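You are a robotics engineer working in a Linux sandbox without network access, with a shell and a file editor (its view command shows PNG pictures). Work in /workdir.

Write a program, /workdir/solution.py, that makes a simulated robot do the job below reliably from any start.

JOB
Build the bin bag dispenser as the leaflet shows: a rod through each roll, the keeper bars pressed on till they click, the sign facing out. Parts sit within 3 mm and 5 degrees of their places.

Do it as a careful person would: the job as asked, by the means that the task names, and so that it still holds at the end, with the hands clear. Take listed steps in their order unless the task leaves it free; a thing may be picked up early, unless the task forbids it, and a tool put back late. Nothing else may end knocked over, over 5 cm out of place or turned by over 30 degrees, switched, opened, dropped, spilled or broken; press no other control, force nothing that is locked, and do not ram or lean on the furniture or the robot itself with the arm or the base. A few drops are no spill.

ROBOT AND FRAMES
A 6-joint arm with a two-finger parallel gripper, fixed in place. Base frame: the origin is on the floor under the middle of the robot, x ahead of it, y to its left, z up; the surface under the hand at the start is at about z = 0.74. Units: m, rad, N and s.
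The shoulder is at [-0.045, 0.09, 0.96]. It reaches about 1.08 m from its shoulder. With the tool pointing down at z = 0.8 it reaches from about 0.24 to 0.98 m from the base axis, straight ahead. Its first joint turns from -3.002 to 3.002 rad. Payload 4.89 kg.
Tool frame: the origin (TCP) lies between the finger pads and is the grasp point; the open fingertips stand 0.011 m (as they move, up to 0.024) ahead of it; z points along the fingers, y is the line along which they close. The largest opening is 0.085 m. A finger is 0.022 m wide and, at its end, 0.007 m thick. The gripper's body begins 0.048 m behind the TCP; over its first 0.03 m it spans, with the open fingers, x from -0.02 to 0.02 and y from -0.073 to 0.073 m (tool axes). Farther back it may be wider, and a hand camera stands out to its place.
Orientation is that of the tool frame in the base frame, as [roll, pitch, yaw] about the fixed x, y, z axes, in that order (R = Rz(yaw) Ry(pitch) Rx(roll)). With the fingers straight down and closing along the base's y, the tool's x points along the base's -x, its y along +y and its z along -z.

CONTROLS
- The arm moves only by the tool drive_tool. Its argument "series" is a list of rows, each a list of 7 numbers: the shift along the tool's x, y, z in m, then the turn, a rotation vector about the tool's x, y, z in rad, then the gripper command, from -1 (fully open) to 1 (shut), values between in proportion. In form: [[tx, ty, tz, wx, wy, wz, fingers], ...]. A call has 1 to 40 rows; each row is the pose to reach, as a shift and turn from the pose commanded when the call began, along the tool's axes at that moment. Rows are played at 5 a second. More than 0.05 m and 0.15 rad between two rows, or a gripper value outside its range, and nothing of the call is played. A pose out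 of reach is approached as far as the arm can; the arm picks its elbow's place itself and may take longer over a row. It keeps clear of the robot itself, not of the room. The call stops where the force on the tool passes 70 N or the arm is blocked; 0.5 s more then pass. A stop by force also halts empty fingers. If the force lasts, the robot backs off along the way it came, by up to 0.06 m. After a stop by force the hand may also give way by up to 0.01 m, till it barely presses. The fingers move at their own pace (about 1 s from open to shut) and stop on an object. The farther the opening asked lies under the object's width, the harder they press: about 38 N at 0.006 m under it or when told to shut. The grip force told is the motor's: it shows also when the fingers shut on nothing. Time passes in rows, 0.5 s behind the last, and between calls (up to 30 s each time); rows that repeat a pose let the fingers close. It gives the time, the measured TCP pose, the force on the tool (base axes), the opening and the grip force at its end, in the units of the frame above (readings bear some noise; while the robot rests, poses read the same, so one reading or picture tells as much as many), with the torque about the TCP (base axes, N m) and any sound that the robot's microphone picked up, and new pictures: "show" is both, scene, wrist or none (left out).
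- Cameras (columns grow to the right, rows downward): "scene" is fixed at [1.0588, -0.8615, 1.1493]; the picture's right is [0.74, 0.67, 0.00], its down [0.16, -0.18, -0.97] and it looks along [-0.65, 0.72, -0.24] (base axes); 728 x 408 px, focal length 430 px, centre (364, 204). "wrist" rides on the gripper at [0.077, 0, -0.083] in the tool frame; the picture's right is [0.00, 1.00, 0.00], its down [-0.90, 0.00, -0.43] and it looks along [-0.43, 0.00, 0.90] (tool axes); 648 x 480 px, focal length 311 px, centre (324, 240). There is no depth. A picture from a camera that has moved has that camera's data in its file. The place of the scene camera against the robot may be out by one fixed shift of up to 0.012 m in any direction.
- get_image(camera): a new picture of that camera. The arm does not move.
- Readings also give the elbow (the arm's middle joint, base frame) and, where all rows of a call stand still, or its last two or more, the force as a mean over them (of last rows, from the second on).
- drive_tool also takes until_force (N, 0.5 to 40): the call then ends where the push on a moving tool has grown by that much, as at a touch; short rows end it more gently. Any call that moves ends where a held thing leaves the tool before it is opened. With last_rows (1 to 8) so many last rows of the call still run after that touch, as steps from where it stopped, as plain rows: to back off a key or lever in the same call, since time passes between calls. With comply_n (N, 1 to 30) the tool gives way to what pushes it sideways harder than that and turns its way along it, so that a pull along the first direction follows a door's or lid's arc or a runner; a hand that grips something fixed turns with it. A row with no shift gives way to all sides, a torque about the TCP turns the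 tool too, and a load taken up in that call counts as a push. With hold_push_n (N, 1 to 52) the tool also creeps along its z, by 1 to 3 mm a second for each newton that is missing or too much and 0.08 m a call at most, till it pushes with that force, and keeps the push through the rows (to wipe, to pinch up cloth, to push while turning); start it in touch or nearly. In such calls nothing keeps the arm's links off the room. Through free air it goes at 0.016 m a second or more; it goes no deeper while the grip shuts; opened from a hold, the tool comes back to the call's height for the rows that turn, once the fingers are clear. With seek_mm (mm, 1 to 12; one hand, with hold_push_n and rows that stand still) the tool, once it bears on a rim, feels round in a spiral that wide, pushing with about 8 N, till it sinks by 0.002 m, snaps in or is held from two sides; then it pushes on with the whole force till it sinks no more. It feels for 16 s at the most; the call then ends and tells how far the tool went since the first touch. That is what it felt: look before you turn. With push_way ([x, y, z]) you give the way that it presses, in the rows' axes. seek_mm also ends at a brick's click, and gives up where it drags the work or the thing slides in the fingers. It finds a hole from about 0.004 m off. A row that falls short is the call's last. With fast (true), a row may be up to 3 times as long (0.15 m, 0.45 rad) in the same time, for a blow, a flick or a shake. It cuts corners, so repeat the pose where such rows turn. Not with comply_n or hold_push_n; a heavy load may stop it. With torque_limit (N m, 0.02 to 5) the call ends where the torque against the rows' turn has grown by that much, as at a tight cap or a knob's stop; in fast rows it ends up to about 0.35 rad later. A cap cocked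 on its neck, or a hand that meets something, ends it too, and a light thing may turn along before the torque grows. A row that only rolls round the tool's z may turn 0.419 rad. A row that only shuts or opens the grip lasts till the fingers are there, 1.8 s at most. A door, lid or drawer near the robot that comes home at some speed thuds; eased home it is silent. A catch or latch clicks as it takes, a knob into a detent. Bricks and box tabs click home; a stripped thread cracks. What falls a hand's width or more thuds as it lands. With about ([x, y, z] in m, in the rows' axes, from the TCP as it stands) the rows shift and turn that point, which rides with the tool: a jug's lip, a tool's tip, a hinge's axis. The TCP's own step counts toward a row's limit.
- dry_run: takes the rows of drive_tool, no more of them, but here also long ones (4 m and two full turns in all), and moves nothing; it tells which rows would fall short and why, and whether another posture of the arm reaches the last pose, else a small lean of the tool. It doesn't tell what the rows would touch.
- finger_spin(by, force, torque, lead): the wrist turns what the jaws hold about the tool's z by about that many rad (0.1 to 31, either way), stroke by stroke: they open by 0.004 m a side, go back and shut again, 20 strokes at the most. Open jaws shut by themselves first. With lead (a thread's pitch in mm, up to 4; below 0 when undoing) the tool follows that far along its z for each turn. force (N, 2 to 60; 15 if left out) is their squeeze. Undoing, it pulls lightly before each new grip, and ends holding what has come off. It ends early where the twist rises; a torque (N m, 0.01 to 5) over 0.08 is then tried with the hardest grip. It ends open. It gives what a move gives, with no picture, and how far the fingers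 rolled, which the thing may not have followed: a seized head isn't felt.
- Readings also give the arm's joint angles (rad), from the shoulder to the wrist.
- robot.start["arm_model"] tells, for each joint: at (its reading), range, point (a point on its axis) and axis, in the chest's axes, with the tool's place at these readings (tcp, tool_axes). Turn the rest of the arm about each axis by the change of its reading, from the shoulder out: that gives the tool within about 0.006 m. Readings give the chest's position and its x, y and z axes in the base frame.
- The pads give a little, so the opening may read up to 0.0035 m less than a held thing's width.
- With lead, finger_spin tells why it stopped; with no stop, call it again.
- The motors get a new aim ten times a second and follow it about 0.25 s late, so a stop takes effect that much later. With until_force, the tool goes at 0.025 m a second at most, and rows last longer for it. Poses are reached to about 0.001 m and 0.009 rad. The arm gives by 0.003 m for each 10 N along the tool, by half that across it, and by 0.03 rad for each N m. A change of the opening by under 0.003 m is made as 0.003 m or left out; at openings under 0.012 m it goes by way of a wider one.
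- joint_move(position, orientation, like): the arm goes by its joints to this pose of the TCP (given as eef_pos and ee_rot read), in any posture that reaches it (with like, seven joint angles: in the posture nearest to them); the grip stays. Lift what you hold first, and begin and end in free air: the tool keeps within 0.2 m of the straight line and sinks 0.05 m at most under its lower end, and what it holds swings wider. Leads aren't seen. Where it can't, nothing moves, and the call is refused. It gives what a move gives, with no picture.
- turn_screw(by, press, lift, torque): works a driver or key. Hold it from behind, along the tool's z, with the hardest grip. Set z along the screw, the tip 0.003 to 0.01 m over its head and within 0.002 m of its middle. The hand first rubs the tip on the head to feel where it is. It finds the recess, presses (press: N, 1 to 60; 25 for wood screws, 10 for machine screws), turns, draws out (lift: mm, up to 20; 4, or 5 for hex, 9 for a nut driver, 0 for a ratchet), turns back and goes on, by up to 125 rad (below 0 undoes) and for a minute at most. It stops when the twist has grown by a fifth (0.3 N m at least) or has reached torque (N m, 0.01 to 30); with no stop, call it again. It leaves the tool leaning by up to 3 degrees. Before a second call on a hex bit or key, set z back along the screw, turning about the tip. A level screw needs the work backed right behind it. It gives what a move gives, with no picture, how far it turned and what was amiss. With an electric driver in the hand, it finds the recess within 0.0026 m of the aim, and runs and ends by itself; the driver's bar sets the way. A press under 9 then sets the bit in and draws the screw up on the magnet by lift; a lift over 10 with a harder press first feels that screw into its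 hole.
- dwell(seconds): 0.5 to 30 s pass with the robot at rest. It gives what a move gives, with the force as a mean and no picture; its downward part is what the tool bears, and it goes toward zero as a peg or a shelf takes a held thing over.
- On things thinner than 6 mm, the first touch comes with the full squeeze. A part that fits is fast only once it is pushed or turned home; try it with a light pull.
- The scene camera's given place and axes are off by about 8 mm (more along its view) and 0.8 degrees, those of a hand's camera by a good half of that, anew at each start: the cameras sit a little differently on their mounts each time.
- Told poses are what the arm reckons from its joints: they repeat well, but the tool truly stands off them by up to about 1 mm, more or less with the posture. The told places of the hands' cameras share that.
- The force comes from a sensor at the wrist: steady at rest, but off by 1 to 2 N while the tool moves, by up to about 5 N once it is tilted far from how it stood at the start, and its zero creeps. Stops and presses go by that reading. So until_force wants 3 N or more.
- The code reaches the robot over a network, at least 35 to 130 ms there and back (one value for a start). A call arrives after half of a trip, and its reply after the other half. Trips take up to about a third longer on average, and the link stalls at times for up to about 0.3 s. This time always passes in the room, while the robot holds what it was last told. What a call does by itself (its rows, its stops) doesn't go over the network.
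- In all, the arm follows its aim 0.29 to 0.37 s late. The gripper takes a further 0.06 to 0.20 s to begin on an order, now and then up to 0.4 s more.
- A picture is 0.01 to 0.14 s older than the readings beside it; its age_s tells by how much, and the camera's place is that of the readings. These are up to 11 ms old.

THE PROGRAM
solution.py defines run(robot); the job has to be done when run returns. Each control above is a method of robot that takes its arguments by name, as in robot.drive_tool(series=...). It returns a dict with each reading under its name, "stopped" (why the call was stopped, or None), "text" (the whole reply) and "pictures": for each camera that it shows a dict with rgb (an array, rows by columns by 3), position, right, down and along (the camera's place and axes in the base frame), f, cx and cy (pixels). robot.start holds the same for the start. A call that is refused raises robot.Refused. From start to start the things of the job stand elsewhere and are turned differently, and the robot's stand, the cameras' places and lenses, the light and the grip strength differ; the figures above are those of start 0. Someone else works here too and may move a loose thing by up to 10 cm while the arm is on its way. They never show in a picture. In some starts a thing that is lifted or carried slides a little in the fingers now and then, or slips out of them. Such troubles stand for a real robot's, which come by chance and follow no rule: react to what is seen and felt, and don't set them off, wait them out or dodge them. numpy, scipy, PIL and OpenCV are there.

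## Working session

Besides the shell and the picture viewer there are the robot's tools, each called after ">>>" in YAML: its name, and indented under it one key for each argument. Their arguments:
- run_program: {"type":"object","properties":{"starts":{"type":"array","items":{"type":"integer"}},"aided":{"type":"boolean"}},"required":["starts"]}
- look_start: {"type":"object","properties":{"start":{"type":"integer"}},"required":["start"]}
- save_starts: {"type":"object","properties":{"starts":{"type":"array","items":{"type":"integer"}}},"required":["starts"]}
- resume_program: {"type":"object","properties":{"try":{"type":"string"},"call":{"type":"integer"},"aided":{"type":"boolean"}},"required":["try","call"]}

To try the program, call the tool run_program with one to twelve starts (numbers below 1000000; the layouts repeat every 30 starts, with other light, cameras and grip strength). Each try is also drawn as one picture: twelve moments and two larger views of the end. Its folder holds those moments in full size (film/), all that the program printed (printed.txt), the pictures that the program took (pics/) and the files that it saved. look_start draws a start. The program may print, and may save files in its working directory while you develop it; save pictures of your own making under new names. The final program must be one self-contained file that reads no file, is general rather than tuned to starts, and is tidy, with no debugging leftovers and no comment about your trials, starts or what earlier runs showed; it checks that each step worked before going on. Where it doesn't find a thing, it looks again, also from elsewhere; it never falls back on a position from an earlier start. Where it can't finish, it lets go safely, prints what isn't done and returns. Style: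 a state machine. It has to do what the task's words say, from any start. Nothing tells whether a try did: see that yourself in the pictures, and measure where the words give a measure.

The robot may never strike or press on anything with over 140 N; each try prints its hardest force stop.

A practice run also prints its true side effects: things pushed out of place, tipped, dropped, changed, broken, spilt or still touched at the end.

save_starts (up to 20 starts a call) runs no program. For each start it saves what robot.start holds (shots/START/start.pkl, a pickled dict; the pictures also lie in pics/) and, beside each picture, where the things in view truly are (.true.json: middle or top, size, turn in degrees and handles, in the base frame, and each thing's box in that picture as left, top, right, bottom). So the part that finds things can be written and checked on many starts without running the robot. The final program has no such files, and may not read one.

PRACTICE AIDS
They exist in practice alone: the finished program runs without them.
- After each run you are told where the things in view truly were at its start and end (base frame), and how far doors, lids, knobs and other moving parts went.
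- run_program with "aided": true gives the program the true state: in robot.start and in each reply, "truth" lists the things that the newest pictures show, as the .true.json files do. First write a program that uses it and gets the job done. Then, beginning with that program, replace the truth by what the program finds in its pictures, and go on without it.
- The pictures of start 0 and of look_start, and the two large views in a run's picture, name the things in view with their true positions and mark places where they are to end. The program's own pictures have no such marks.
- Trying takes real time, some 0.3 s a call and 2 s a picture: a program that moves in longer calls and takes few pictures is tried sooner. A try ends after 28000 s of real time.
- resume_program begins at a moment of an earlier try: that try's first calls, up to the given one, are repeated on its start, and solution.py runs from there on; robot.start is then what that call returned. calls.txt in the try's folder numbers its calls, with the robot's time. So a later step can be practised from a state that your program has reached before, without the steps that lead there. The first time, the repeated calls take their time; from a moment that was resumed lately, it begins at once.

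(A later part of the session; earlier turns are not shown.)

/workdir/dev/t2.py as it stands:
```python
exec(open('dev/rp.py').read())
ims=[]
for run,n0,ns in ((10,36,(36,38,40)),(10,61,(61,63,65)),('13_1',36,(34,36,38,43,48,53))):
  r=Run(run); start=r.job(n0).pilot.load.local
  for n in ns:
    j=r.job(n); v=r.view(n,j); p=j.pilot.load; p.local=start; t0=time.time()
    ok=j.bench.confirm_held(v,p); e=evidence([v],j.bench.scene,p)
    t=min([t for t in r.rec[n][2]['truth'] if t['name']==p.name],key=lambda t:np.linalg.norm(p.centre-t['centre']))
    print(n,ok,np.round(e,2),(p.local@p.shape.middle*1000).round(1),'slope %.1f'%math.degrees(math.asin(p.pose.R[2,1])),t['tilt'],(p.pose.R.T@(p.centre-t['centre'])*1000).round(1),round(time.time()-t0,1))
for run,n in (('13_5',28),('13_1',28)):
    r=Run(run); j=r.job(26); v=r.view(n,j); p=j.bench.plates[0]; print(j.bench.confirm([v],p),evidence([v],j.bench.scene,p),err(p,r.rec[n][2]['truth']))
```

```bash
cd /workdir && wc -l src/*.py && cat src/h_job.py
```

```text
   106 src/a_geom.py
   298 src/b_shapes.py
   540 src/c_vision.py
   170 src/d_arm.py
   227 src/e_bench.py
   182 src/f_pilot.py
   296 src/g_worker.py
   739 src/h_job.py
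  2558 total


# ---------------------------------------------------------------- the job

class State(Enum):
    SURVEY = "find the parts"
    PLATE = "stand a side plate in its channel"
    LAY = "lay a roll in the rack"
    THREAD = "thread a rod into the roll"
    CENTRE = "push the rod through the roll"
    HANG = "hang the roll in its notches"
    TRIM = "centre the hung roll and its rod"
    KEEPER = "press a keeper bar on"
    SIGN = "stand the sign in its slot"
    SLIDE = "slide a part into the open"
    TIP = "tip a keeper bar onto its groove"
    UPEND = "stand a fallen part on its end"
    SHELVE = "put the sign back in the rack"
    INSPECT = "check the dispenser"
    RECOVER = "get clear and look again"
    END = "end"


class Job(Worker):
    """The state machine. Each state does one step, checks it, and returns the state that follows."""

    ATTEMPTS = 12
    NUDGES = (0, 0), (0, 0), (0.0018, 0), (-0.0018, 0), (0, 0.0018), (0, -0.0018)

    def __init__(self, robot):
        super().__init__(robot)
        self.done = self.bench.done
        self.surveyed = False
        self.setback = None      # the latest one
        self.kept = None         # a part that has stayed in the hand through one setback

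    def run(self):
        handlers = {State.SURVEY: self.survey, State.PLATE: self.fit_plate, State.LAY: self.lay_roll,
                    State.THREAD: self.thread_rod, State.CENTRE: self.centre_rod, State.HANG: self.hang_roll,
                    State.TRIM: self.trim_roll, State.KEEPER: self.press_keeper, State.SIGN: self.fit_sign,
                    State.SLIDE: self.slide_clear, State.TIP: self.tip_keeper, State.UPEND: self.upend,
                    State.SHELVE: self.shelve, State.INSPECT: self.inspect, State.RECOVER: self.recover}
        visits, state = Counter(), self.next_state()
        while state is not State.END:
            step = state, len(self.done)
            visits[step] += 1
            if visits[step] > self.ATTEMPTS * (2 if state is State.RECOVER else 1):
                break
            try:
                state = handlers[state]()
            except Setback as setback:
                print(f"Setback while trying to {state.value}: {setback}.")
                self.setback = setback
                state = State.SLIDE if isinstance(setback, HemmedIn) else State.RECOVER
        self.finish()

    def next_state(self):
        """The leaflet's first step that is not done."""
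        bench = self.bench
        if not self.surveyed:
            return State.SURVEY
        if self.first_open(bench.plates):
            return State.PLATE
        if roll := self.first_open(bench.rolls):
            rod = self.rod_in(roll)
            if rod and roll.carrier is bench.base:
                return State.TRIM
            if rod and abs(rod.local.p[1]) < 0.002 and not rod.tumbled:
                return State.HANG
            if roll.carrier is not bench.rack or abs(roll.local.p[1]) > 0.045 and not self.pilot.load:
                return State.LAY
            return State.CENTRE if rod else State.THREAD
        if self.first_open(bench.keepers):
            return State.KEEPER
        return State.INSPECT if bench.sign in self.done else State.SIGN

    def first_open(self, parts):
        return next((part for part in parts if part not in self.done), None)

    def rod_in(self, roll):
        return next((rod for rod in self.bench.rods if rod.carrier is roll and not rod.lost), None)

    # ------------------------------------------------------------ survey

    def survey(self):
        bench, pilot = self.bench, self.pilot
        for azimuths, middle, reach in ((FAN, FAN_MIDDLE, FAN_REACH), (WIDE_FAN, (0.15, 0.0), 1.0)):
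            shots = self.scan(azimuths)
            pilot.camera.learn_grey([picture for picture, _ in shots])
            bench.front = front_edge(self.views(shots))
            if bench.find(self.views(shots), bench.base, middle, reach, slack=3.0):
                self.calibrate(shots)
                views = self.views(shots)
                for thing in bench.parts:
                    if thing.lost or thing is bench.base:
                        bench.find(views, thing, middle, reach)
                bench.calibrate(views, WIDE[1:], View.of_fingers(shots, pilot.camera))
            if not any(thing.lost for thing in bench.parts if thing is not bench.leaflet):
                self.surveyed = True
                return self.next_state()
        raise Setback("not seen: " + ", ".join(thing.name for thing in bench.parts if thing.lost))

    def calibrate(self, shots):
        """Adds pictures of the base from several sides, and finds from them how the camera sits on its mount."""
        bench, pilot, found = self.bench, self.pilot, self.bench.base.pose
        centre = bench.base.centre
        poses = [pilot.aimed_at(centre, distance, heading_of(centre) + swing, lean)
                 for swing, distance, lean in ((1.5, 0.40, 0.0), (0.0, 0.38, 0.25), (-1.5, 0.40, -0.25), (-2.5, 0.42, -0.1))]
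        shots += self.shots_from([pose.at_height(max(pose.p[2], TABLE_Z + 0.3)) for pose in poses])
        views = self.views(shots)
        for fingers in (View.of_fingers(shots, pilot.camera), None):
            bench.calibrate(views, (20, 14, 11) + WIDE, fingers)
            if sum(bench.borne_out([view], bench.base) for view in views[-4:]) >= 3:
                pilot.camera.mask_margin = 3
                return
            pilot.camera.error, bench.base.pose = Pose(), found
        raise Setback("the pictures of the base do not agree")

    # ------------------------------------------------------------ side plates, keeper bars and the sign

    def free_channels(self):
        taken = [np.sign(plate.local.p[0]) for plate in self.bench.plates if plate in self.done]
        return [side * CHANNEL_X for side in BOTH_WAYS if side not in taken]

    def bare_plate(self):
        bench = self.bench
        return next(p for p in bench.plates if not any(k.carrier is p for k in bench.keepers if k in self.done))

    def places(self, part):
        """The (cost, pose) pairs of where a flat part may end."""
        base = self.bench.base.pose
        if part is self.bench.sign:
            return [(0, base @ flat(0, SIGN_SLOT_Y, FLOOR, math.pi / 2))]
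        if part in self.bench.plates:
            poses = [base @ flat(x, 0, FLOOR) for x in self.free_channels()]
        else:
            plate = self.bare_plate().pose
            poses = [Pose(plate @ (0, 0, PLATE_H - KEEPER_SKIRT), upright(plate).R)]
        return [(0, turned_round(pose, way)) for pose, way in product(poses, BOTH_WAYS)]

    def edge_grip(self, part, places):
        """The least trouble with which a flat part goes from its upper edge to one of the places, and that grip."""
        aside, depth = {"side plate": (0.036, 0.022), "keeper bar": (0.036, 0.0115), "sign": (0.0, 0.013)}[part.name]
        top, grips = part.pose @ Pose((0, 0, part.shape.hi[2])), []
        for way, lean, end in product(BOTH_WAYS, np.arange(-4, 5) * 0.15, (-1, 1)[:1 + bool(aside)]):
            pose = straddle(top, end * way * aside, depth - 0.008 * abs(lean), part.width, way, lean)
            cost = 3 * max(abs(lean), math.acos(np.clip(-pose.R[2, 2], -1, 1))) + 3 * (end > 0)
            grips.append((cost, Grip(pose, part.width + 0.016)))
        return self.best_grip(part, grips, lambda in_hand: self.choose_place(in_hand, places, part.width + 0.01, [part])[0])

    def fetch_flat(self, part):
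        """Takes a flat part by its upper edge; tells whether it can be had so."""
        if self.pilot.load:
            return abs(part.local.R[1, 0]) > 0.9 and part.local.R[2, 2] < 0
        if part is self.bench.sign:
            if abs(part.pose.R[2, 0]) > 0.4:
                return False
            self.read_sign()
        elif part in self.bench.keepers and part.tumbled:
            self.read_keeper(part)
        else:
            self.locate(part)
        _, grip = self.edge_grip(part, self.places(part))
        if grip:
            self.take(part, grip)
        return grip is not None

    def insert(self, holder, places, entry, force):
        """Pushes the held part down into or onto its holder, which it enters by `entry`."""
        arm, part = self.arm, self.pilot.load
        opening, heights = self.spanned(part) + 0.01, (entry + 0.1, entry + 0.012)
        tight = part is self.bench.sign and holder is self.bench.base
        for across, along in self.NUDGES:
            place = self.bring(holder, places, opening, heights) @ part.local
            aim = place.moved(across * place.R[:, 0] + along * np.cross(UP, place.R[:, 0]))
            if not tight:
                arm.move(raised(aim @ part.local.inv(), entry + 0.004))
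            if not tight or self.hook_in(aim, entry):
                arm.sounds.clear()
                arm.feel(raised(aim @ part.local.inv(), -0.01 - 0.0003 * force), force, 0.0025)
                if self.clicked() or self.is_down(place, entry):
                    self.let_go(holder, opening, place)
                    return
            arm.move(raised(arm.aim, entry + 0.003), 0.008)
            heights = heights[-1:]
        raise Setback(f"the {part.name} does not go home")

    def hook_in(self, place, entry):
        """Dips a corner of the held sign into its slot, feels for the floor and the slot's end, and lowers the rest.

        Tells whether both were felt, and then takes from them how the sign sits in the fingers.
        """
        arm, sign = self.arm, self.bench.sign
        side = -math.copysign(1, sign.local.R[0, 1])
        corner = Pose((0, side * SIGN_HALF, 0))

        def dipped(inset, height, dip=0.12):
            return place @ corner @ Pose((across, -side * inset, height), turn((-side * dip, 0, 0))) @ (sign.local @ corner).inv()

        def reached():
            return ((place @ corner).inv() @ arm.aim @ sign.local @ corner).p * (1, -side, 1)

        rim = entry
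        for across in vec(0, 1, -1, 2, -2, 0) * 0.0008:
            arm.move(dipped(0.008, entry + 0.012), 0.01)
            if arm.feel(dipped(0.008, -0.006), 4, 0.002):
                return False
            if (floor := reached()[2]) < rim - 0.005:
                break
            rim = max(rim, floor)
        else:
            return False
        arm.move(dipped(0.008, floor + 0.002), rest=0)
        if arm.feel(dipped(-0.008, floor + 0.002), 3.5, 0.0008):
            return False
        end = reached()[1] - 0.0006
        arm.feel(dipped(end, floor + 0.002, 0), 8, 0.0015)
        sign.local = dipped(end, floor, 0).inv() @ place
        return True

    def is_down(self, place, entry):
        """Tells whether the held part has sunk to its place, both by the hand's height and as it is seen."""
        part = self.pilot.load
        view = self.pilot.look()
        middle = (part.centre - place @ part.shape.middle)[2]
        self.measure_load(view)
        return middle < 0.36 * entry and (part.pose @ part.shape.corners - place @ part.shape.corners)[:, 2].max() < 0.55 * entry

    def clicked(self):
        return any(word in sound for sound in self.arm.sounds for word in ("snap", "click"))

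    def seated(self, part):
        """Looks at a flat part on the base from the side, and tells whether all of it is in the nearest of its places."""
        bench = self.bench
        face = self.near_face(part) if part in bench.plates else -part.pose.R[:, 0]
        view, before = self.locate(part, heading_of(-face), 0.3, face), part.local
        fit([view], bench.scene, [Freedom(part, SUNK, Pose(part.centre, part.pose.R))], WIDE)
        if part.local.p[2] < FLOOR - 0.001:
            part.local = before
        corners = part.pose @ part.shape.corners
        off, place = min(((np.abs(corners - place @ part.shape.corners).max(), place) for _, place in self.places(part)),
                         key=lambda entry: entry[0])
        if off < 0.0035 and bench.borne_out([view], part):
            part.pose = place
            self.done.add(part)
        return part in self.done

    def fit_plate(self):
        base, plate = self.bench.base, self.first_open(self.bench.plates)
        if plate.carrier is not base or not self.seated(plate):
            if not self.fetch_flat(plate):
                return State.UPEND
            self.insert(base, lambda: self.places(plate), CHANNEL_TOP - FLOOR, 14)
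        return self.next_state()

    def press_keeper(self):
        keeper, plate = self.first_open(self.bench.keepers), self.bare_plate()
        if not self.pilot.load:
            self.locate(self.bench.base)
        if not self.fetch_flat(keeper):
            return State.TIP
        self.insert(plate, lambda: self.places(keeper), KEEPER_SKIRT, 30)
        for along in (0, 0.07, -0.07):
            if not self.clicked():
                self.push_down(keeper, along, 35)
        if not self.clicked():
            raise Setback("the keeper bar did not click")
        self.done.add(keeper)
        return self.next_state()

    def read_keeper(self, keeper):
        """Locates a keeper bar that has tumbled, and finds which way up it is.

        Its underside has the dark groove, its sides a faint seam, and its top is plain.
        """
        def line(pose, unseen):
            keeper.pose = pose
            lines = [view.groove(keeper, self.bench.scene) for view in views]
            return max((depth for depth in lines if depth is not None), default=unseen)

        across = upright(keeper.pose)
        views = [self.locate(keeper, across.yaw, 0.26, way * across.R[:, 0]) for way in BOTH_WAYS]
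        poses = [keeper.flipped(0, quarter * math.pi / 2, 0) for quarter in range(4)]
        merits = [line(pose, 0.15) - line(poses[k - 2], 0.0) + 0.015 * pose.R[2, 2] for k, pose in enumerate(poses)]
        keeper.pose = poses[np.argmax(merits)]

    def push_down(self, part, along, force):
        """Presses on the top of a part with the shut fingertips."""
        top = part.pose @ Pose((0, 0, part.shape.hi[2]))
        _, pose = cheapest([(0, straddle(top, along, 0, 0, way)) for way in BOTH_WAYS],
                           lambda pose: self.pilot.trouble([pose, raised(pose, 0.03)], 0, [part]))
        if pose is None:
            raise Setback(f"there is no room to press on the {part.name}")
        self.pilot.travel(self.above(pose, 0.03), 0.0)
        self.arm.move(raised(pose, 0.012))
        self.arm.feel(raised(pose, -0.006 - 0.0003 * force), force, 0.0025)
        self.withdraw()

    def fit_sign(self):
        base, sign = self.bench.base, self.bench.sign
        if sign.carrier is base and sign.tumbled:
            self.read_sign()
        if sign.carrier is not base or not self.seated(sign):
            if not self.fetch_flat(sign):
< truncated lines 315-448 >
... so it may also be taken near an end or with the fingertips alone.
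        """
        if not roll.on_end:
            choices = (0, 0.2, -0.2, 0.4, -0.4), (0, 0.35, -0.35), (0,), (depth,)
            if roll.carrier is self.bench.astray:
                choices = ((0, 0.4, -0.4, 0.8, -0.8), (0, 0.35, -0.35, 0.7, -0.7, 1.0, -1.0),
                           (0, 0.035, -0.035, 0.068, -0.068), (depth, 0.004, -0.002))
            return [(3 * abs(lean) + 3 * abs(tilt) + 30 * abs(along) + 300 * (depth - reach),
                     Grip(straddle(upright(roll.pose), along, reach, roll.width, way, lean, tilt), opening))
                    for way, lean, tilt, along, reach in product(BOTH_WAYS, *choices)]
        frame = Pose(roll.centre, STANDING.R)
        return [(3 * abs(lean - 0.72) + 0.3 * (way < 0) + 40 * (0.032 - below),
                 Grip(straddle(frame, below - ROLL_HALF, 0.014, roll.width, way, way * lean, tilt), opening))
                for way, lean, below, tilt in product(BOTH_WAYS, (0.6, 0.72, 0.85, 1.0), (0.032, 0.022),
                                                      np.radians(np.arange(0, 360, 10)))]

    @staticmethod
    def towards_hand(in_hand):
        """A round part's pose in the hand, turned about its own axis so that its z axis is on the hand's side."""
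        return upright(in_hand, -UP)

    def fetch_roll(self, roll, places, openings, depth):
        """Takes a roll with a grip that suits the places; `openings` are those for taking it and for letting go."""
        @lru_cache(None)
        def onward(key):
            in_hand = Pose(key[:3], np.reshape(key[3:], (3, 3)))
            return self.choose_place(in_hand, places(), openings[1], self.bench.group(roll))[0]

        def key_of(in_hand):
            pose = self.towards_hand(in_hand)
            return tuple(np.r_[pose.p, pose.R.ravel()].round(3) + 0.0)

        self.take(roll, self.choose_grip(roll, self.roll_grips(roll, openings[0], depth), lambda p: onward(key_of(p))))

    def lay_roll(self):
        bench, arm, roll = self.bench, self.arm, self.first_open(self.bench.rolls)

        def cradled(shift):
            return bench.rack.pose @ flat(-RACK_PITCH / 2, shift, CRADLE_Z)

        def places():
            return [(2 * abs(tilt) + costs[shift], turned_round(tilted(cradled(shift), tilt), way))
                    for way, tilt, shift in product(BOTH_WAYS, (0, 0.25, -0.25, 0.5, -0.5), costs)]

        costs = {shift: 30 * abs(shift) + min(self.choose_hold(roll, cradled(shift))[0], 20)
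                 for shift in (0, 0.02, -0.02, 0.035, -0.035)}
        if not self.pilot.load:
            self.locate(roll, distance=0.4)
            self.fetch_roll(roll, places, (0.07, 0.062), 0.012)
        roll.local = self.towards_hand(roll.local)
        goal = self.bring(bench.rack, places, 0.062, (0.14,))
        self.pilot.travel(self.above(goal, 0.035))
        arm.feel(raised(goal, -0.008), 4.5)
        self.pilot.track()
        lying = bench.rack.pose.inv() @ roll.pose
        self.let_go(bench.rack, 0.062, turned_round(cradled(lying.p[1]), lying.R[1, 1]))
        self.locate(roll)
        return self.next_state()

    @staticmethod
    def stroke_length(in_hand):
        """How far a rod that is held so goes into a roll before the fingers come near that."""
        return ROD_HALF + in_hand.p[0] / in_hand.R[0, 1] - 0.019

    def choose_stroke(self, lying, in_hand, ignore):
        """The side and tilt from which the held rod goes best into a roll that is lying at this pose.

        Returns the trouble and a frame in the roll's mouth whose y axis points into the bore.
        """
        def trouble(mouth):
            poses = [mouth @ Pose((0, depth - ROD_HALF, 0)) @ in_hand.inv()
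                     for depth in np.linspace(-0.02, self.stroke_length(in_hand), 4)]
            return self.pilot.trouble(poses + [raised(poses[0], 0.04), raised(poses[-1], 0.03)], 0.02, ignore)

        mouths = []
        for way in BOTH_WAYS:
            mouth = turned_round(upright(lying), way) @ Pose((0, -ROLL_HALF, 0))
            might_tip = abs((self.bench.rack.pose.inv() @ mouth.p)[1]) > 0.108
            risk = 5 * might_tip + self.bench.over_edge(mouth @ (0, -ROD_HALF, 0))
            mouths += [(risk + 1.5 * abs(tilt), tilted(mouth, tilt)) for tilt in np.radians(np.arange(-70, 71, 10))]
        return cheapest(mouths, trouble)

    def choose_hold(self, roll, lying):
        """The trouble of threading such a roll, and how far behind the rod's middle and at what lean to hold it then.

        The hand leans so that its camera sees the bore.
        """
        def trouble(hold):
            in_hand = straddle(Pose(), -hold[0], 0.008, 2 * ROD_R, 1, hold[1]).inv()
            return self.choose_stroke(lying, in_hand, self.bench.group(roll))[0]

        return cheapest([(60 * (0.036 - behind) + 5 * (0.52 - lean), (behind, lean))
                         for behind, lean in product((0.036, 0.021), (0.52, 0.44))], trouble)

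    def fetch_rod(self, roll):
        bench = self.bench
        rods = [rod for rod in bench.rods if rod.known and not rod.threaded]
        rods.sort(key=lambda rod: rod.carrier is not bench.astray)
        if not rods:
            raise Setback("there is no rod to be had")
        self.locate(bench.root(rods[0]))
        behind, lean = self.choose_hold(roll, roll.pose)[1] or (0.021, 0.44)

        def trouble(choice):
            rod, grip = choice
            return self.pilot.trouble([raised(grip.pose, height) for height in (0, 0.03, HOVER)], grip.opening, [rod])

        choices = [(2 * abs(tilt) + 250 * (0.01 - depth) + 6 * (depth < 0.004),
                    (rod, Grip(straddle(upright(rod.pose), -way * behind, depth, rod.width, way, lean, tilt), 0.022)))
                   for rod, way, depth, tilt in product(rods, BOTH_WAYS, (0.01, 0.008, 0.006, 0.004, 0.002),
                                                        (0, 0.12, -0.12, 0.35, -0.35, 0.6, -0.6))
                   if bench.root(rod) is bench.root(rods[0])]
        _, choice = cheapest(choices, trouble)
        if choice is None:
            raise HemmedIn(rods[0], [(cost, grip) for cost, (rod, grip) in choices if rod is rods[0]])
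        self.take(*choice)

    def thread_rod(self):
        bench, arm, roll = self.bench, self.arm, self.first_open(self.bench.rolls)
        if not self.pilot.load:
            self.fetch_rod(roll)
        rod = self.pilot.load
        rod.local = self.towards_hand(turned_round(rod.local, -rod.local.R[0, 1]))
        self.locate(roll)
        _, mouth = self.choose_stroke(roll.pose, rod.local, [roll, rod])
        if mouth is None:
            raise Setback("there is no room to thread the rod")

        def inside(depth):
            return mouth @ Pose((0, depth - ROD_HALF, 0)) @ rod.local.inv()

        self.pilot.travel(inside(-0.02))
        for depth in (-0.014, -0.008):
            arm.move(inside(depth))
            view = self.look()
            self.measure_load(view)
        if evidence([view], bench.scene, roll).colour < 0.4:
            raise Setback(f"the {roll.name} is not in front of the rod")
        arm.move(inside(-0.005))
        rod.berths[1:] = [(roll, roll.pose.inv() @ upright(Pose(roll.centre, mouth.R)) @ Pose((0, 0, -ROLL_SAG)))]
        for depth in (0.025, 0.06):
            if not arm.feel(inside(depth), 6) or self.pushed_along(roll, (depth - 0.004) * mouth.R[:, 1]):
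                arm.move(inside(-0.02), 0.01)
                raise Setback("the rod missed the bore")
        depth = self.stroke_length(rod.local)
        goal = inside(depth)
        arm.feel(goal, 8)
        rod.put_on(roll, upright(mouth).moved(arm.aim.p - goal.p) @ Pose((0, depth - ROD_HALF, -ROLL_SAG)))
        rod.tumbled = False
        arm.grip(0.022)
        self.withdraw()
        return self.next_state()

    def pushed_along(self, roll, shift):
        """Tells whether a new view shows the roll shifted by so much, rather than where it was."""
        pushed = self.pilot.look().favour(roll, self.bench.scene, roll.pose.moved(shift)) > 0.7
        roll.pose = roll.pose.moved(pushed * shift)
        return pushed

    def centre_rod(self):
        """Pushes the rod to the middle of its roll; from both ends if it is not known how far it sticks out."""
        roll = self.first_open(self.bench.rolls)
        rod = self.rod_in(roll)
        first = math.copysign(1, rod.local.p[1])
        self.locate(roll)
        for side in (first, -first)[:1 + rod.tumbled]:
            if not self.push_rod(rod, upright(turned_round(roll.pose, side)) @ Pose((0, 0, -ROLL_SAG))):
                raise Setback("there is no room to push the rod")
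            pushed = rod.pose
            self.locate(roll)
            rod.pose = pushed
        rod.tumbled = False
        return self.next_state()

    def push_rod(self, rod, centred):
        """Pushes a rod, with the edge of the shut fingers, till its end towards +y is no farther out than at this pose.

        Tells whether there was room for that.
        """
        arm, pilot = self.arm, self.pilot

        def touching(offset, way, tilt):
            return straddle(centred, ROD_HALF + FINGER_HALF + offset, 0.012, 0, way, 0, tilt)

        def trouble(stroke):
            start = touching(*stroke)
            return pilot.trouble([start, raised(start, 0.04), touching(0, *stroke[1:])], 0, [rod])

        out = max((centred.inv() @ rod.centre)[1], 0)
        margins = (0.06, 0.04, 0.025, 0.012) if rod.tumbled else (0.025, 0.012) if out > 0.005 else (0.012, 0.007)
        _, stroke = cheapest([(2 * abs(tilt) + (way < 0) - 100 * margin, (out + margin, way, tilt))
                              for margin, way, tilt in product(margins, BOTH_WAYS, (0, 0.3, -0.3, 0.6, -0.6))], trouble)
        if stroke is None:
            return False
        pilot.travel(self.above(touching(*stroke), 0.04), 0.0)
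        if not arm.feel(touching(*stroke), 4):
            rod.pose, rod.tumbled = centred @ Pose((0, stroke[0], 0)), True
            raise Setback("the rod sticks out farther than was thought")
        free = arm.feel(touching(0, *stroke[1:]), 8)
        rod.pose = centred @ Pose((0, (centred.inv() @ arm.pose.p)[1] - ROD_HALF - FINGER_HALF, 0))
        arm.move(arm.aim.moved(0.008 * centred.R[:, 1]), rest=0)
        self.withdraw()
        if not free:
            raise Setback("the rod does not slide")
        return True

    def hung(self, roll):
        """The pose of a roll that hangs in its place."""
        return self.bench.base.pose @ flat(0, NOTCH_PITCH * (1 - self.bench.rolls.index(roll)), ROD_Z - ROLL_SAG, math.pi / 2)

    def hang_roll(self):
        bench, arm, roll = self.bench, self.arm, self.first_open(self.bench.rolls)
        rod = self.rod_in(roll)

        def places():
            return [(0, turned_round(self.hung(roll), way)) for way in BOTH_WAYS]

        if not self.pilot.load:
            self.locate(roll)
            self.fetch_roll(roll, places, (0.062, 0.058), 0.009)
        roll.local, rod.pose = self.towards_hand(roll.local), rod.pose
        clear = PLATE_H - NOTCH_FLOOR + 2 * ROLL_SAG
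        goal = self.bring(bench.base, places, 0.058, (clear + 0.1, clear + 0.04))
        arm.move(raised(goal, clear + 0.005))
        if not arm.feel(raised(goal, ROLL_SAG + 0.001), 5):
            raise Setback("the rod does not go into its notches")
        if arm.feel(raised(goal, -0.008), 4, 0.002):
            bench.lose(rod)
            raise Setback(f"there is no rod in the {roll.name}")
        place = goal @ roll.local
        self.let_go(bench.base, 0.058, place)
        rod.pose = place @ Pose((0, 0, ROLL_SAG))
        self.done.discard(rod)
        return self.next_state()

    def trim_roll(self):
        """Evens the ends of a hung rod, and slides its roll along it if that is not in the middle then."""
        bench, roll = self.bench, self.first_open(self.bench.rolls)
        rod = self.rod_in(roll)
        if rod not in self.done:
            self.locate(bench.base)
            for side in BOTH_WAYS:
                self.push_rod(rod, turned_round(self.hung(roll), side) @ Pose((0, 0, ROLL_SAG)))
            self.done.add(rod)
        facing = bench.base.pose.yaw + math.pi / 2
        self.locate(roll, facing if abs(wrap(facing - heading_of(roll.centre))) < 2 else facing + math.pi)
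        if abs(roll.local.p[0]) < 0.0016:
            self.done.add(roll)
        else:
            shift = -roll.local.p[0] * bench.base.pose.R[:, 0]
            self.grasp(roll, self.choose_grip(roll, self.roll_grips(roll, 0.06, 0.006), lambda in_hand: 0))
            lifted = raised(self.arm.aim, ROLL_SAG)
            self.arm.follow([lifted, lifted.moved(shift), lifted.moved(shift), self.arm.aim.moved(shift)])
            self.arm.grip(0.058)
            self.withdraw()
            roll.pose = roll.pose.moved(shift)
        rod.pose = self.hung(roll) @ Pose((0, 0, ROLL_SAG))
        return self.next_state()

    # ------------------------------------------------------------ checking, recovering and ending

    def inspect(self):
        bench = self.bench
        views = [self.locate(bench.base, bench.base.pose.yaw + swing) for swing in (math.pi / 2, 0)]
        for part in self.done - set(bench.rods):
            if evidence(views, bench.scene, part, slack=3.0).sides < 0.4:
                self.done.discard(part)
        return State.END

    def recover(self):
        """Draws the hand back, sets down a part that it cannot go on with, and looks for what is lost."""
        bench, arm, load = self.bench, self.arm, self.pilot.load
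        if load and not self.holds(load):
            self.pilot.track()
            bench.lose(load)
        if not self.pilot.load and arm.asked == 0:
            arm.grip(min(arm.opening + 0.01, Arm.FULL_OPENING))
        if arm.pose.p[2] < TABLE_Z + 0.18:
            self.withdraw()
        if self.pilot.load and (load is self.kept or not bench.confirm_held(self.pilot.look(), load)):
            self.put_back()
        self.kept = self.pilot.load
        for thing in bench.parts if self.surveyed else ():
            if thing.lost and thing is not bench.leaflet:
                self.seek(thing)
        return self.next_state()

    def finish(self):
        """Leaves the hand empty, open and high up, and says what is not done."""
        bench, pilot = self.bench, self.pilot
        try:
            if pilot.load and self.holds(pilot.load):
                self.put_back()
            pilot.travel(pilot.kinematics.drawn_in(self.arm.aim.at_height(TABLE_Z + 0.35)), Arm.FULL_OPENING)
        except Setback as setback:
            print(f"The hand is not clear: {setback}.")
        missing = [part.name for part in (*bench.plates, *bench.rolls, *bench.keepers, bench.sign) if part not in self.done]
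        print("Not done: " + ", ".join(missing) + "." if missing else "The dispenser is built.")


def run(robot):
    Job(robot).run()
```

```bash
cd /workdir && cat /tmp/t2.py; cat dev/build.sh; ls runs | tail -20
```

```text
exec(open('dev/rp.py').read())
import time
for r,n in (('33_11',106),('33_15',144),('33_18',104),('33_18',176),('32_5',33)):
    R=Run(r); j=R.job(n,'seen keeper'); b=j.bench; k=j.first_open(b.keepers)
    ns=[m[0] for m in R.models if m[1]=='seen keeper bar' and m[0]<=n][-2:]; vs=[R.view(q,j) for q in ns]
    it=iter(vs); j.locate=lambda *a: next(it); j.read_keeper(k); t=time.time()
    def take(p,g):
        print(r,'up',k.pose.R[2].round(2),'grip z',g.pose.R[:,2].round(2),end=' ')
        ih=g.pose.inv()@p.pose; c,pl=j.choose_place(ih,j.tipping_places(k),0.0215,[k]); tool=pl@ih.inv()
        print('cost %.1f'%c,'place',(pl@k.shape.middle-k.centre).round(3),pl.R[2].round(2),'tool z',tool.R[:,2].round(2),'room',round(j.pilot.room(tool,0.0215,0.02,[k]),4),'%.0fs'%(time.time()-t)); raise Stop()
    j.take=take
    try: j.tip_keeper()
    except Stop: pass
    except Setback as e: print(r,e,'%.0fs'%(time.time()-t))
#!/bin/bash
cd /workdir; cat src/*.py > solution.py; [ "$1" = clean ] || { cat dev/spy.py >> solution.py; echo "$1" >> solution.py; }; python -m py_compile solution.py && python -m pyflakes solution.py 2>/dev/null; wc -l solution.py
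028_start7
029_start1
029_start13
029_start14
029_start17
029_start2
029_start3
029_start8
029_start9
030_start4
031_start5
032_start5
033_start11
033_start14
033_start15
033_start16
033_start18
033_start19
033_start21
033_start8
```

```bash
cd /workdir && sed -n 308,452p src/h_job.py
```

```text
    def read_sign(self):
        """Locates the sign and makes sure on which of its faces, and which way up, its print is."""
        sign = self.bench.sign
        for _ in range(2):
            view = self.locate(sign, heading_of(sign.pose.R[:, 0]), 0.3, -sign.pose.R[:, 0])
            for _ in range(2):
                if view.blue_field(sign, self.bench.scene) > 0.08:
                    sign.tumbled = False
                    return
                sign.pose = sign.flipped(math.pi, 0, 0)
            sign.pose = sign.flipped(0, 0, math.pi)
        raise Setback("the print on the sign cannot be made out")

    # ------------------------------------------------------------ parts that have fallen over

    def slide_clear(self):
        """Slides the part that was found hemmed in to where the fingers can get round it."""
        bench, part = self.bench, self.setback.part
        if not part.on_end and part.carrier in (bench.table, bench.astray):
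            self.slide(part, *self.choose_slide(part, self.setback.grips))
        return State.RECOVER

    def tipping_places(self, keeper):
        """Free places nearby to let go of a keeper bar: on its groove, or on an edge from which it falls that way."""
        bench, before, middle, places = self.bench, keeper.local, keeper.centre, []
        for x, y, yaw in product((0, 0.08, -0.08), (0, 0.08, -0.08), np.radians(np.arange(0, 360, 30))):
            keeper.pose = spot = flat(middle[0] + x, middle[1] + y, bench.table.pose.p[2], yaw)
            if all(keeper.gap(other, 0.02) > 0.015 for other in bench.scene if other is not keeper):
                risk = 10 * math.hypot(x, y) + 10 * max(map(bench.over_edge, spot @ keeper.shape.corners))
                for cost, tilt in ((0, 0), (3, 0.65), (3, -0.65), (30, 2.22), (30, -2.22)):
                    pose = tilted(spot, tilt) @ Pose(-keeper.shape.middle)
                    places.append((risk + cost, pose.moved(UP * (spot.p[2] - (pose @ keeper.shape.corners)[:, 2].min()))))
        keeper.local = before
        return places

    def tip_keeper(self):
        """Takes a keeper bar by the rim that is uppermost, and sets it down so that it ends nearer to upright."""
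        bench, keeper = self.bench, self.first_open(self.bench.keepers)
        places, opening = self.tipping_places(keeper), KEEPER_H + 0.005
        if not self.pilot.load:
            grips = []
            for quarter, way, lean in product(range(4), BOTH_WAYS, (0, 0.3, -0.3, 0.6, -0.6)):
                top = tilted(Pose(keeper.centre, keeper.pose.R), quarter * math.pi / 2) @ Pose((0, 0, KEEPER_H / 2))
                pose = straddle(top, -way * 0.01, 0.0045 - 0.006 * abs(lean), KEEPER_H, way, lean)
                grips.append((6 * abs(lean) + 10 * (1 - top.R[2, 2]), Grip(pose, KEEPER_H + 0.012)))
            self.take(keeper, self.choose_grip(keeper, grips, lambda held: self.choose_place(held, places, opening, [keeper])[0]))
        _, place = self.choose_place(keeper.local, places, opening, [keeper])
        if place is None:
            raise Setback("there is no room to put the keeper bar down")
        goal = place @ keeper.local.inv()
        self.pilot.travel(self.above(goal, 0.04))
        self.arm.feel(raised(goal, -0.01), 3.5, 0.003)
        self.let_go(bench.astray, opening)
        bench.lose(keeper)
        return State.RECOVER

    @staticmethod
    def end_grips(part):
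        """Leaning grips towards an end of a flat part, across whichever of its faces the fingers can get at."""
        grips = []
        for quarter, way, lean, aside, bite in product(range(4), BOTH_WAYS, (0.6, 0.45, 0.3, -0.6), (0.036, 0.054),
                                                       (0.014, 0.009, 0.0052, 0.004, 0.0032)):
            frame = tilted(Pose(part.centre, part.pose.R), quarter * math.pi / 2)
            width, height = 2 * part.shape.half[[2, 0] if quarter % 2 else [0, 2]]
            pose = straddle(frame @ Pose((0, 0, height / 2 - bite + 0.0115 * math.sin(abs(lean)))),
                            -np.sign(lean) * way * aside, 0, width, way, lean)
            cost = 2 * abs(lean - 0.55) + 20 * aside + 1500 * max(0, 0.006 - bite) - 100 * bite + 3 * (1 - frame.R[2, 2])
            grips.append((cost, Grip(pose, width + 0.013)))
        return grips

    def stands(self, part):
        """Where a flat part can stand on its end and then be taken by its upper edge.

        Returns the holder, how far the part enters it, and (cost, pose on the holder) pairs.
        """
        bench, before, stands = self.bench, part.local, []
        if part is bench.sign:
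            holder, slots, floor, top, onward = bench.rack, (-RACK_PITCH, 0), RACK_FLOOR, RIB_TOP, self.shelves()
        else:
            holder, slots, floor, top, onward = bench.base, self.free_channels(), FLOOR, CHANNEL_TOP, self.places(part)
        for x, yaw, way in product(slots, (0, math.pi), BOTH_WAYS):
            stand = flat(x, 0, floor + part.shape.hi[1], yaw) @ Pose(R=turn((way * math.pi / 2, 0, 0)))
            stand, troubles = stand @ Pose(-part.shape.middle), []
            part.pose = holder.pose @ stand
            for _ in range(1 + (part is bench.sign)):
                troubles.append(min(self.edge_grip(part, onward)[0], 30))
                part.pose = part.flipped(0, math.pi, 0)
            stands.append((sum(troubles), stand))
        part.local = before
        return holder, top - floor, stands

    def upend(self):
        """Stands a flat part on its end, where the fingers can change their grip for one on its upper edge."""
        bench = self.bench
        part = self.first_open([*bench.plates, bench.sign])
        holder, entry, stands = self.stands(part)

        def places():
            return [(cost, holder.pose @ stand) for cost, stand in stands]

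        def onward(in_hand):
            return self.choose_place(in_hand, places(), part.width_along(in_hand.R[1]) + 0.01, [part])[0]

        if not self.pilot.load:
            self.take(part, self.choose_grip(part, self.end_grips(part), onward))
        self.insert(holder, places, entry, 10 if part in bench.plates else 5)
        part.put_on(bench.astray)
        return self.next_state()

    def shelves(self):
        return [(0, turned_round(self.bench.rack.pose @ flat(x, 0, RACK_FLOOR), way))
                for x, way in product((-RACK_PITCH, 0), BOTH_WAYS)]

    def shelve(self):
        """Turns the sign from its end onto its lower edge, as its slot has no room for a hand that leans."""
        bench, sign = self.bench, self.bench.sign
        _, grip = self.edge_grip(sign, self.shelves())
        if grip is None:
            return State.UPEND
        self.take(sign, grip)
        self.insert(bench.rack, self.shelves, RIB_TOP - RACK_FLOOR, 5)
        sign.put_on(bench.astray)
        return self.next_state()

    # ------------------------------------------------------------ rolls and rods

    def roll_grips(self, roll, opening, depth):
        """Slanting grips near the top of a standing roll, or grips from above on a lying one.

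        A fallen roll may be hemmed in, so it may also be taken near an end or with the fingertips alone.
        """
        if not roll.on_end:
            choices = (0, 0.2, -0.2, 0.4, -0.4), (0, 0.35, -0.35), (0,), (depth,)
            if roll.carrier is self.bench.astray:
                choices = ((0, 0.4, -0.4, 0.8, -0.8), (0, 0.35, -0.35, 0.7, -0.7, 1.0, -1.0),
                           (0, 0.035, -0.035, 0.068, -0.068), (depth, 0.004, -0.002))
            return [(3 * abs(lean) + 3 * abs(tilt) + 30 * abs(along) + 300 * (depth - reach),
                     Grip(straddle(upright(roll.pose), along, reach, roll.width, way, lean, tilt), opening))
                    for way, lean, tilt, along, reach in product(BOTH_WAYS, *choices)]
        frame = Pose(roll.centre, STANDING.R)
        return [(3 * abs(lean - 0.72) + 0.3 * (way < 0) + 40 * (0.032 - below),
                 Grip(straddle(frame, below - ROLL_HALF, 0.014, roll.width, way, way * lean, tilt), opening))
                for way, lean, below, tilt in product(BOTH_WAYS, (0.6, 0.72, 0.85, 1.0), (0.032, 0.022),
                                                      np.radians(np.arange(0, 360, 10)))]
```

```bash
cd /workdir && cat src/g_worker.py
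```

```text
# ---------------------------------------------------------------- handling parts

Grip = namedtuple("Grip", "pose opening")

HOVER = 0.06
FAN, WIDE_FAN = (5, 30, 55, 80), (-70, -45, -20, 5, 30, 55, 80, 105, 130)
FAN_MIDDLE, FAN_REACH = (0.42, 0.45), 0.62


class HemmedIn(Setback):
    """There is no room for any of the (cost, grip) pairs on a part."""

    def __init__(self, part, grips):
        super().__init__(f"there is no room to take the {part.name}")
        self.part, self.grips = part, grips


def near(a, b):
    return np.linalg.norm(a.p - b.p) < 0.008 and abs(a.R[:, 1] @ b.R[:, 1]) > 0.998


class Worker:
    """Finds, takes, carries and lets go of parts."""

    def __init__(self, robot):
        self.bench = Bench()
        self.pilot = Pilot(robot, self.bench)
        self.arm = self.pilot.arm

    # ------------------------------------------------------------ looking

    def scan(self, azimuths):
        """Pictures of the table from two rings of places round the robot."""
        poses = [Pose(level(azimuth) * radius + UP * (TABLE_Z + rise), hand_axes(azimuth, lean))
                 for way, radius, rise, lean in ((1, 0.54, 0.45, -0.15), (-1, 0.74, 0.42, 0.3))
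                 for azimuth in np.radians(azimuths[::way])]
        return self.shots_from(poses)

    def shots_from(self, poses):
        return [(self.arm.picture(), self.arm.opening) for _ in self.pilot.tour(map(self.pilot.kinematics.drawn_in, poses))]

    def views(self, shots):
        return [View(picture, opening, self.pilot.camera) for picture, opening in shots]

    def seek(self, thing):
        """Looks for a lost thing round its last place, then all over the table."""
        find = self.bench.find_again if thing.width else self.bench.find
        centre = thing.centre
        for distance, reach in ((0.4, 0.22), (0.52, 0.4)):
            views = [self.pilot.look() for _ in self.pilot.tour(self.pilot.ring(centre, distance))]
            if len(views) > 1 and find(views, thing, centre, reach):
                return
        find(self.views(self.scan(FAN)), thing, FAN_MIDDLE, FAN_REACH)

    def look(self):
        """A new view; gives up the step if it shows that something on the table has been moved."""
        view = self.pilot.look()
        gone = self.bench.gone(view)
        for thing in gone:
            self.bench.lose(thing)
        if gone:
            raise Setback("no longer in its place: " + ", ".join(thing.name for thing in gone))
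        return view

    def locate(self, part, heading=None, distance=0.34, side=None):
        """Looks at a part from above and takes its place from the view, which it returns."""
        bench = self.bench
        if not part.known:
            raise Setback(f"the {part.name} has not been found")
        if side is None and part.on_end and not part.round:
            side = self.near_face(part)
        chain, views = dict.fromkeys([bench.root(part), part]), []
        poses = self.pilot.viewpoints(part, distance, heading_of(part.centre) if heading is None else heading, side)
        if bench.root(part).carrier is bench.astray:        # its height is open, so it takes two views
            views = [self.look() for _ in islice(self.pilot.tour(poses[1:]), 1)]
        missing = None
        for _ in islice(self.pilot.tour(poses), 2):
            view = self.look()
            missing = next((p for p in chain if not bench.confirm(views + [view], p)), None)
            if missing is None:
                return view
        if missing is None:
            raise Setback(f"there is no way to look at the {part.name}")
        bench.lose(missing)
        raise Setback(f"the {missing.name} is not where it was")

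    def near_face(self, part):
        """The normal of the face that a flat part turns to the robot."""
        return part.pose.R[:, 0] * math.copysign(1, (vec(0.3, 0.3, 1.0) - part.centre) @ part.pose.R[:, 0])

    # ------------------------------------------------------------ taking

    @staticmethod
    def short_of(part, pose, distance):
        """Where the open hand is before it comes to a grip: above it, or behind it if a flat part stands on end."""
        return pose.moved(-distance * pose.R[:, 2]) if part.on_end and not part.round else raised(pose, distance)

    def best_grip(self, part, grips, onward):
        """The grip that is easiest both to take and, by `onward(part in hand)`, to go on with, after its trouble."""
        def trouble(grip):
            in_hand, group = grip.pose.inv() @ part.pose, self.bench.group(part)
            own = self.pilot.trouble([self.short_of(part, grip.pose, by) for by in (0, 0.015, 0.03)], grip.opening, group)
            if own < math.inf:
                own = max(own, self.pilot.trouble([grip.pose], part.width_along(in_hand.R[1]), group))
            return own + onward(in_hand) if own < math.inf else own

        return cheapest([(cost, grip) for cost, grip in grips if grip.pose.R[2, 2] < -0.25], trouble)

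    def choose_grip(self, part, grips, onward):
        _, grip = self.best_grip(part, grips, onward)
        if grip is None:
            raise HemmedIn(part, grips)
        return grip

    def above(self, pose, height):
        return self.pilot.kinematics.drawn_in(raised(pose, height))

    def hover(self, part, grip):
        """Brings the open hand over a part, and makes sure that the part has not been moved meanwhile."""
        bench, located = self.bench, part.pose
        for second_try in (False, True):
            self.pilot.travel(self.pilot.kinematics.drawn_in(self.short_of(part, grip.pose, HOVER)), grip.opening)
            view = self.look()
            root = bench.root(part)
            sharp = bench.confirm([view], root) if root in bench.rods else bench.confirm_as_one(view, root)
            seen = evidence([view], bench.scene, part, slack=4.0)
            if seen.colour > 0.5 and (second_try or sharp and seen.sides > 0.4) and near(part.pose, located):
                return
            self.locate(part)
            if not near(part.pose, located):
                break
        raise Setback(f"the {part.name} is not under the hand")

    def grasp(self, part, grip):
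        """Comes down on a part that has been located and shuts the fingers on it."""
        arm, on_part = self.arm, part.pose.inv() @ grip.pose
        self.hover(part, grip)
        goal = grip.pose.moved((part.pose @ on_part).p - grip.pose.p) if part.round else part.pose @ on_part
        arm.move(self.short_of(part, goal, 0.03))
        if not arm.feel(goal, 7):
            self.pilot.mishaps.append(goal)
            raise Setback(f"the fingers met something on the way down to the {part.name}")
        arm.grip(0.0)
        self.pilot.track()
        if not self.holds(part):
            raise Setback(f"the fingers did not shut on the {part.name}")

    def take(self, part, grip):
        self.grasp(part, grip)
        part.berths = [(part.carrier, part.local)]
        part.put_on(self.bench.hand)
        part.local = self.squared(part)
        self.withdraw()
        self.measure_load(self.pilot.look())

    @staticmethod
    def squared(part):
        """The pose of a part in the hand once the pads have lined it up between them."""
        R, middle = part.local.R, part.shape.middle
        grip_point = vec(middle[0], part.local.inv().p[1], middle[2])
        for axis in [1] if part.round else np.argsort(np.abs(R[1]))[:2]:
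            R = turn(np.cross(R[:, axis], unit(R[:, axis] * (1, 0, 1)))) @ R
        return Pose((part.local @ grip_point) * (1, 0, 1) - R @ grip_point, R)

    def spanned(self, part):
        """The width of a part between the pads."""
        return part.width_along(self.bench.hand.pose.R[:, 1] @ part.pose.R)

    def holds(self, part):
        return -0.0036 < self.arm.opening - self.spanned(part) < 0.003

    def measure_load(self, view):
        """Takes from the view how the held part sits in the fingers."""
        part = self.pilot.load
        if not self.holds(part):
            raise Setback(f"the {part.name} has slipped out")
        if not self.bench.confirm_held(view, part):
            raise Setback(f"the {part.name} sits askew in the fingers")

    # ------------------------------------------------------------ sliding

    def presses(self, part):
        """The (cost, grip) pairs that set the fingertips on top of a lying part, astride it if it is round."""
        frame, opening, presses = upright(Pose(part.centre, part.pose.R)), 0.55 * part.width * part.round, []
        for along in vec(0, 0.4, -0.4, 0.8, -0.8) * part.shape.half[1]:
            height = 0.1 - cast([part], frame @ (0, along, 0.1), -frame.R[:, 2:].T)[0][0] - 0.15 * opening
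            presses += [(30 * abs(along) + 3 * abs(lean) + 3 * abs(tilt),
                         Grip(straddle(frame @ Pose(height * UP), along, 0, opening, way, lean, tilt), opening))
                        for way, lean, tilt in product(BOTH_WAYS, (0, 0.4, -0.4, 0.8, -0.8), (0, 0.3, -0.3))]
        return presses

    def choose_slide(self, part, grips):
        """The level shift after which a part can be had by one of the grips, and how to press on it for that."""
        bench, start, presses = self.bench, part.pose, self.presses(part)
        group = bench.group(part)

        def gaps(shift):
            part.pose = start.moved(shift + 0.002 * UP)
            return np.array([part.gap(other, 0.002) for other in bench.scene if other not in group])

        def easiest_press(shift):
            return cheapest(presses, lambda press: self.pilot.trouble(
                [raised(press.pose, 0.03)] + [press.pose.moved(s * shift) for s in (0, 0.5, 1)], press.opening, group))

        def trouble(shift):
            if any((gaps(s * shift) < tight - 0.002).any() for s in np.linspace(0.1, 1, 10)):
                return math.inf
            part.pose = start.moved(shift)
            moved = [(cost, Grip(grip.pose.moved(shift), grip.opening)) for cost, grip in grips]
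            edge = max(map(bench.over_edge, part.pose @ part.shape.corners[::7]))
            return 5 * edge + easiest_press(shift)[0] + self.best_grip(part, moved, lambda in_hand: 0)[0]

        tight, along = gaps(0), heading_of(start.R[:, 1])
        _, shift = cheapest([(40 * length, length * level(along + math.radians(swing)))
                             for length, swing in product((0.03, 0.06, 0.1, 0.14), range(0, 360, 30))], trouble)
        part.pose = start
        if shift is None:
            raise Setback(f"there is no way to slide the {part.name} clear")
        return shift, easiest_press(shift)[1]

    def slide(self, part, shift, press):
        """Drags a part along under the pressed fingertips; how far it has followed them has to be seen."""
        arm = self.arm
        self.hover(part, press)
        if arm.feel(raised(press.pose, -0.012), 5):
            raise Setback(f"the {part.name} is not felt under the fingers")
        arm.follow([arm.aim] * 6 + steps(straight(arm.aim, arm.aim.moved(shift)), 0.005),
                   hold_push_n=7, push_way=(-UP @ arm.aim.R).tolist())
        arm.aim = arm.pose
        part.pose, part.tumbled = part.pose.moved(shift), True
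        self.bench.lose(part)
        self.withdraw()

    # ------------------------------------------------------------ putting down

    def choose_place(self, in_hand, places, opening, ignore):
        """Of (cost, pose) pairs for a held part, the one that is easiest for the hand, with its trouble."""
        def trouble(place):
            tool = place @ in_hand.inv()
            return self.pilot.trouble([tool, raised(tool, 0.015), raised(tool, 0.035)], opening, ignore)

        return cheapest(places, trouble)

    def bring(self, holder, places, opening, heights):
        """Brings the held part over its place on the holder, looking at both from each of the heights.

        `places` gives the (cost, pose) pairs to choose from. Returns the tool pose that puts the part there.
        """
        bench, part, root = self.bench, self.pilot.load, self.bench.root(holder)
        for just_located in (False, True, True):
            _, place = self.choose_place(part.local, places(), opening, bench.group(part))
            if place is None or not holder.known:
                raise Setback(f"there is no room to put the {part.name} down")
            on_holder = holder.pose.inv() @ place
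            part.berths[1:] = [(holder, on_holder)]
            for height in heights:
                self.pilot.travel(self.above(holder.pose @ on_holder @ part.local.inv(), height))
                view, before = self.pilot.look(), holder.centre
                self.measure_load(view)
                there = bench.confirm_as_one(view, root)
                if just_located and not there:          # the fingers may hide its edges
                    there = np.mean(view.colours(root, bench.scene) or [1]) > 0.8
                if not there or np.linalg.norm(holder.centre - before) > 0.01:
                    self.locate(root)
                    break
            else:
                return holder.pose @ on_holder @ part.local.inv()
        raise Setback(f"the {holder.name} cannot be made out under the {part.name}")

    def let_go(self, carrier, opening, pose=None):
        """Opens the fingers and draws them clear; the part is then on the carrier."""
        self.pilot.track()
        self.pilot.load.put_on(carrier, pose)
        self.arm.grip(opening)
        self.withdraw()

    def withdraw(self):
        here = self.arm.aim
        self.arm.move(raised(here, 0.03), 0.012, rest=0)
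        self.arm.move(self.above(here, HOVER))
        self.pilot.track()

    def put_back(self):
        """Sets the held part down by feel where it was taken from; where it then lies has to be seen."""
        part = self.pilot.load
        (carrier, local), opening = part.berths[0], self.spanned(part) + 0.01
        tilts = np.radians(np.arange(0, 360, 15)) if part.round else [0]
        places = [(0, tilted(carrier.pose @ local, tilt)) for tilt in tilts]
        _, place = self.choose_place(part.local, places, opening, self.bench.group(part))
        goal = (place or carrier.pose @ local) @ part.local.inv()
        self.pilot.travel(self.above(goal, 0.05))
        self.arm.feel(raised(goal, -0.004), 5)
        self.let_go(carrier, opening, carrier.pose @ local)
        self.bench.lose(part)
```

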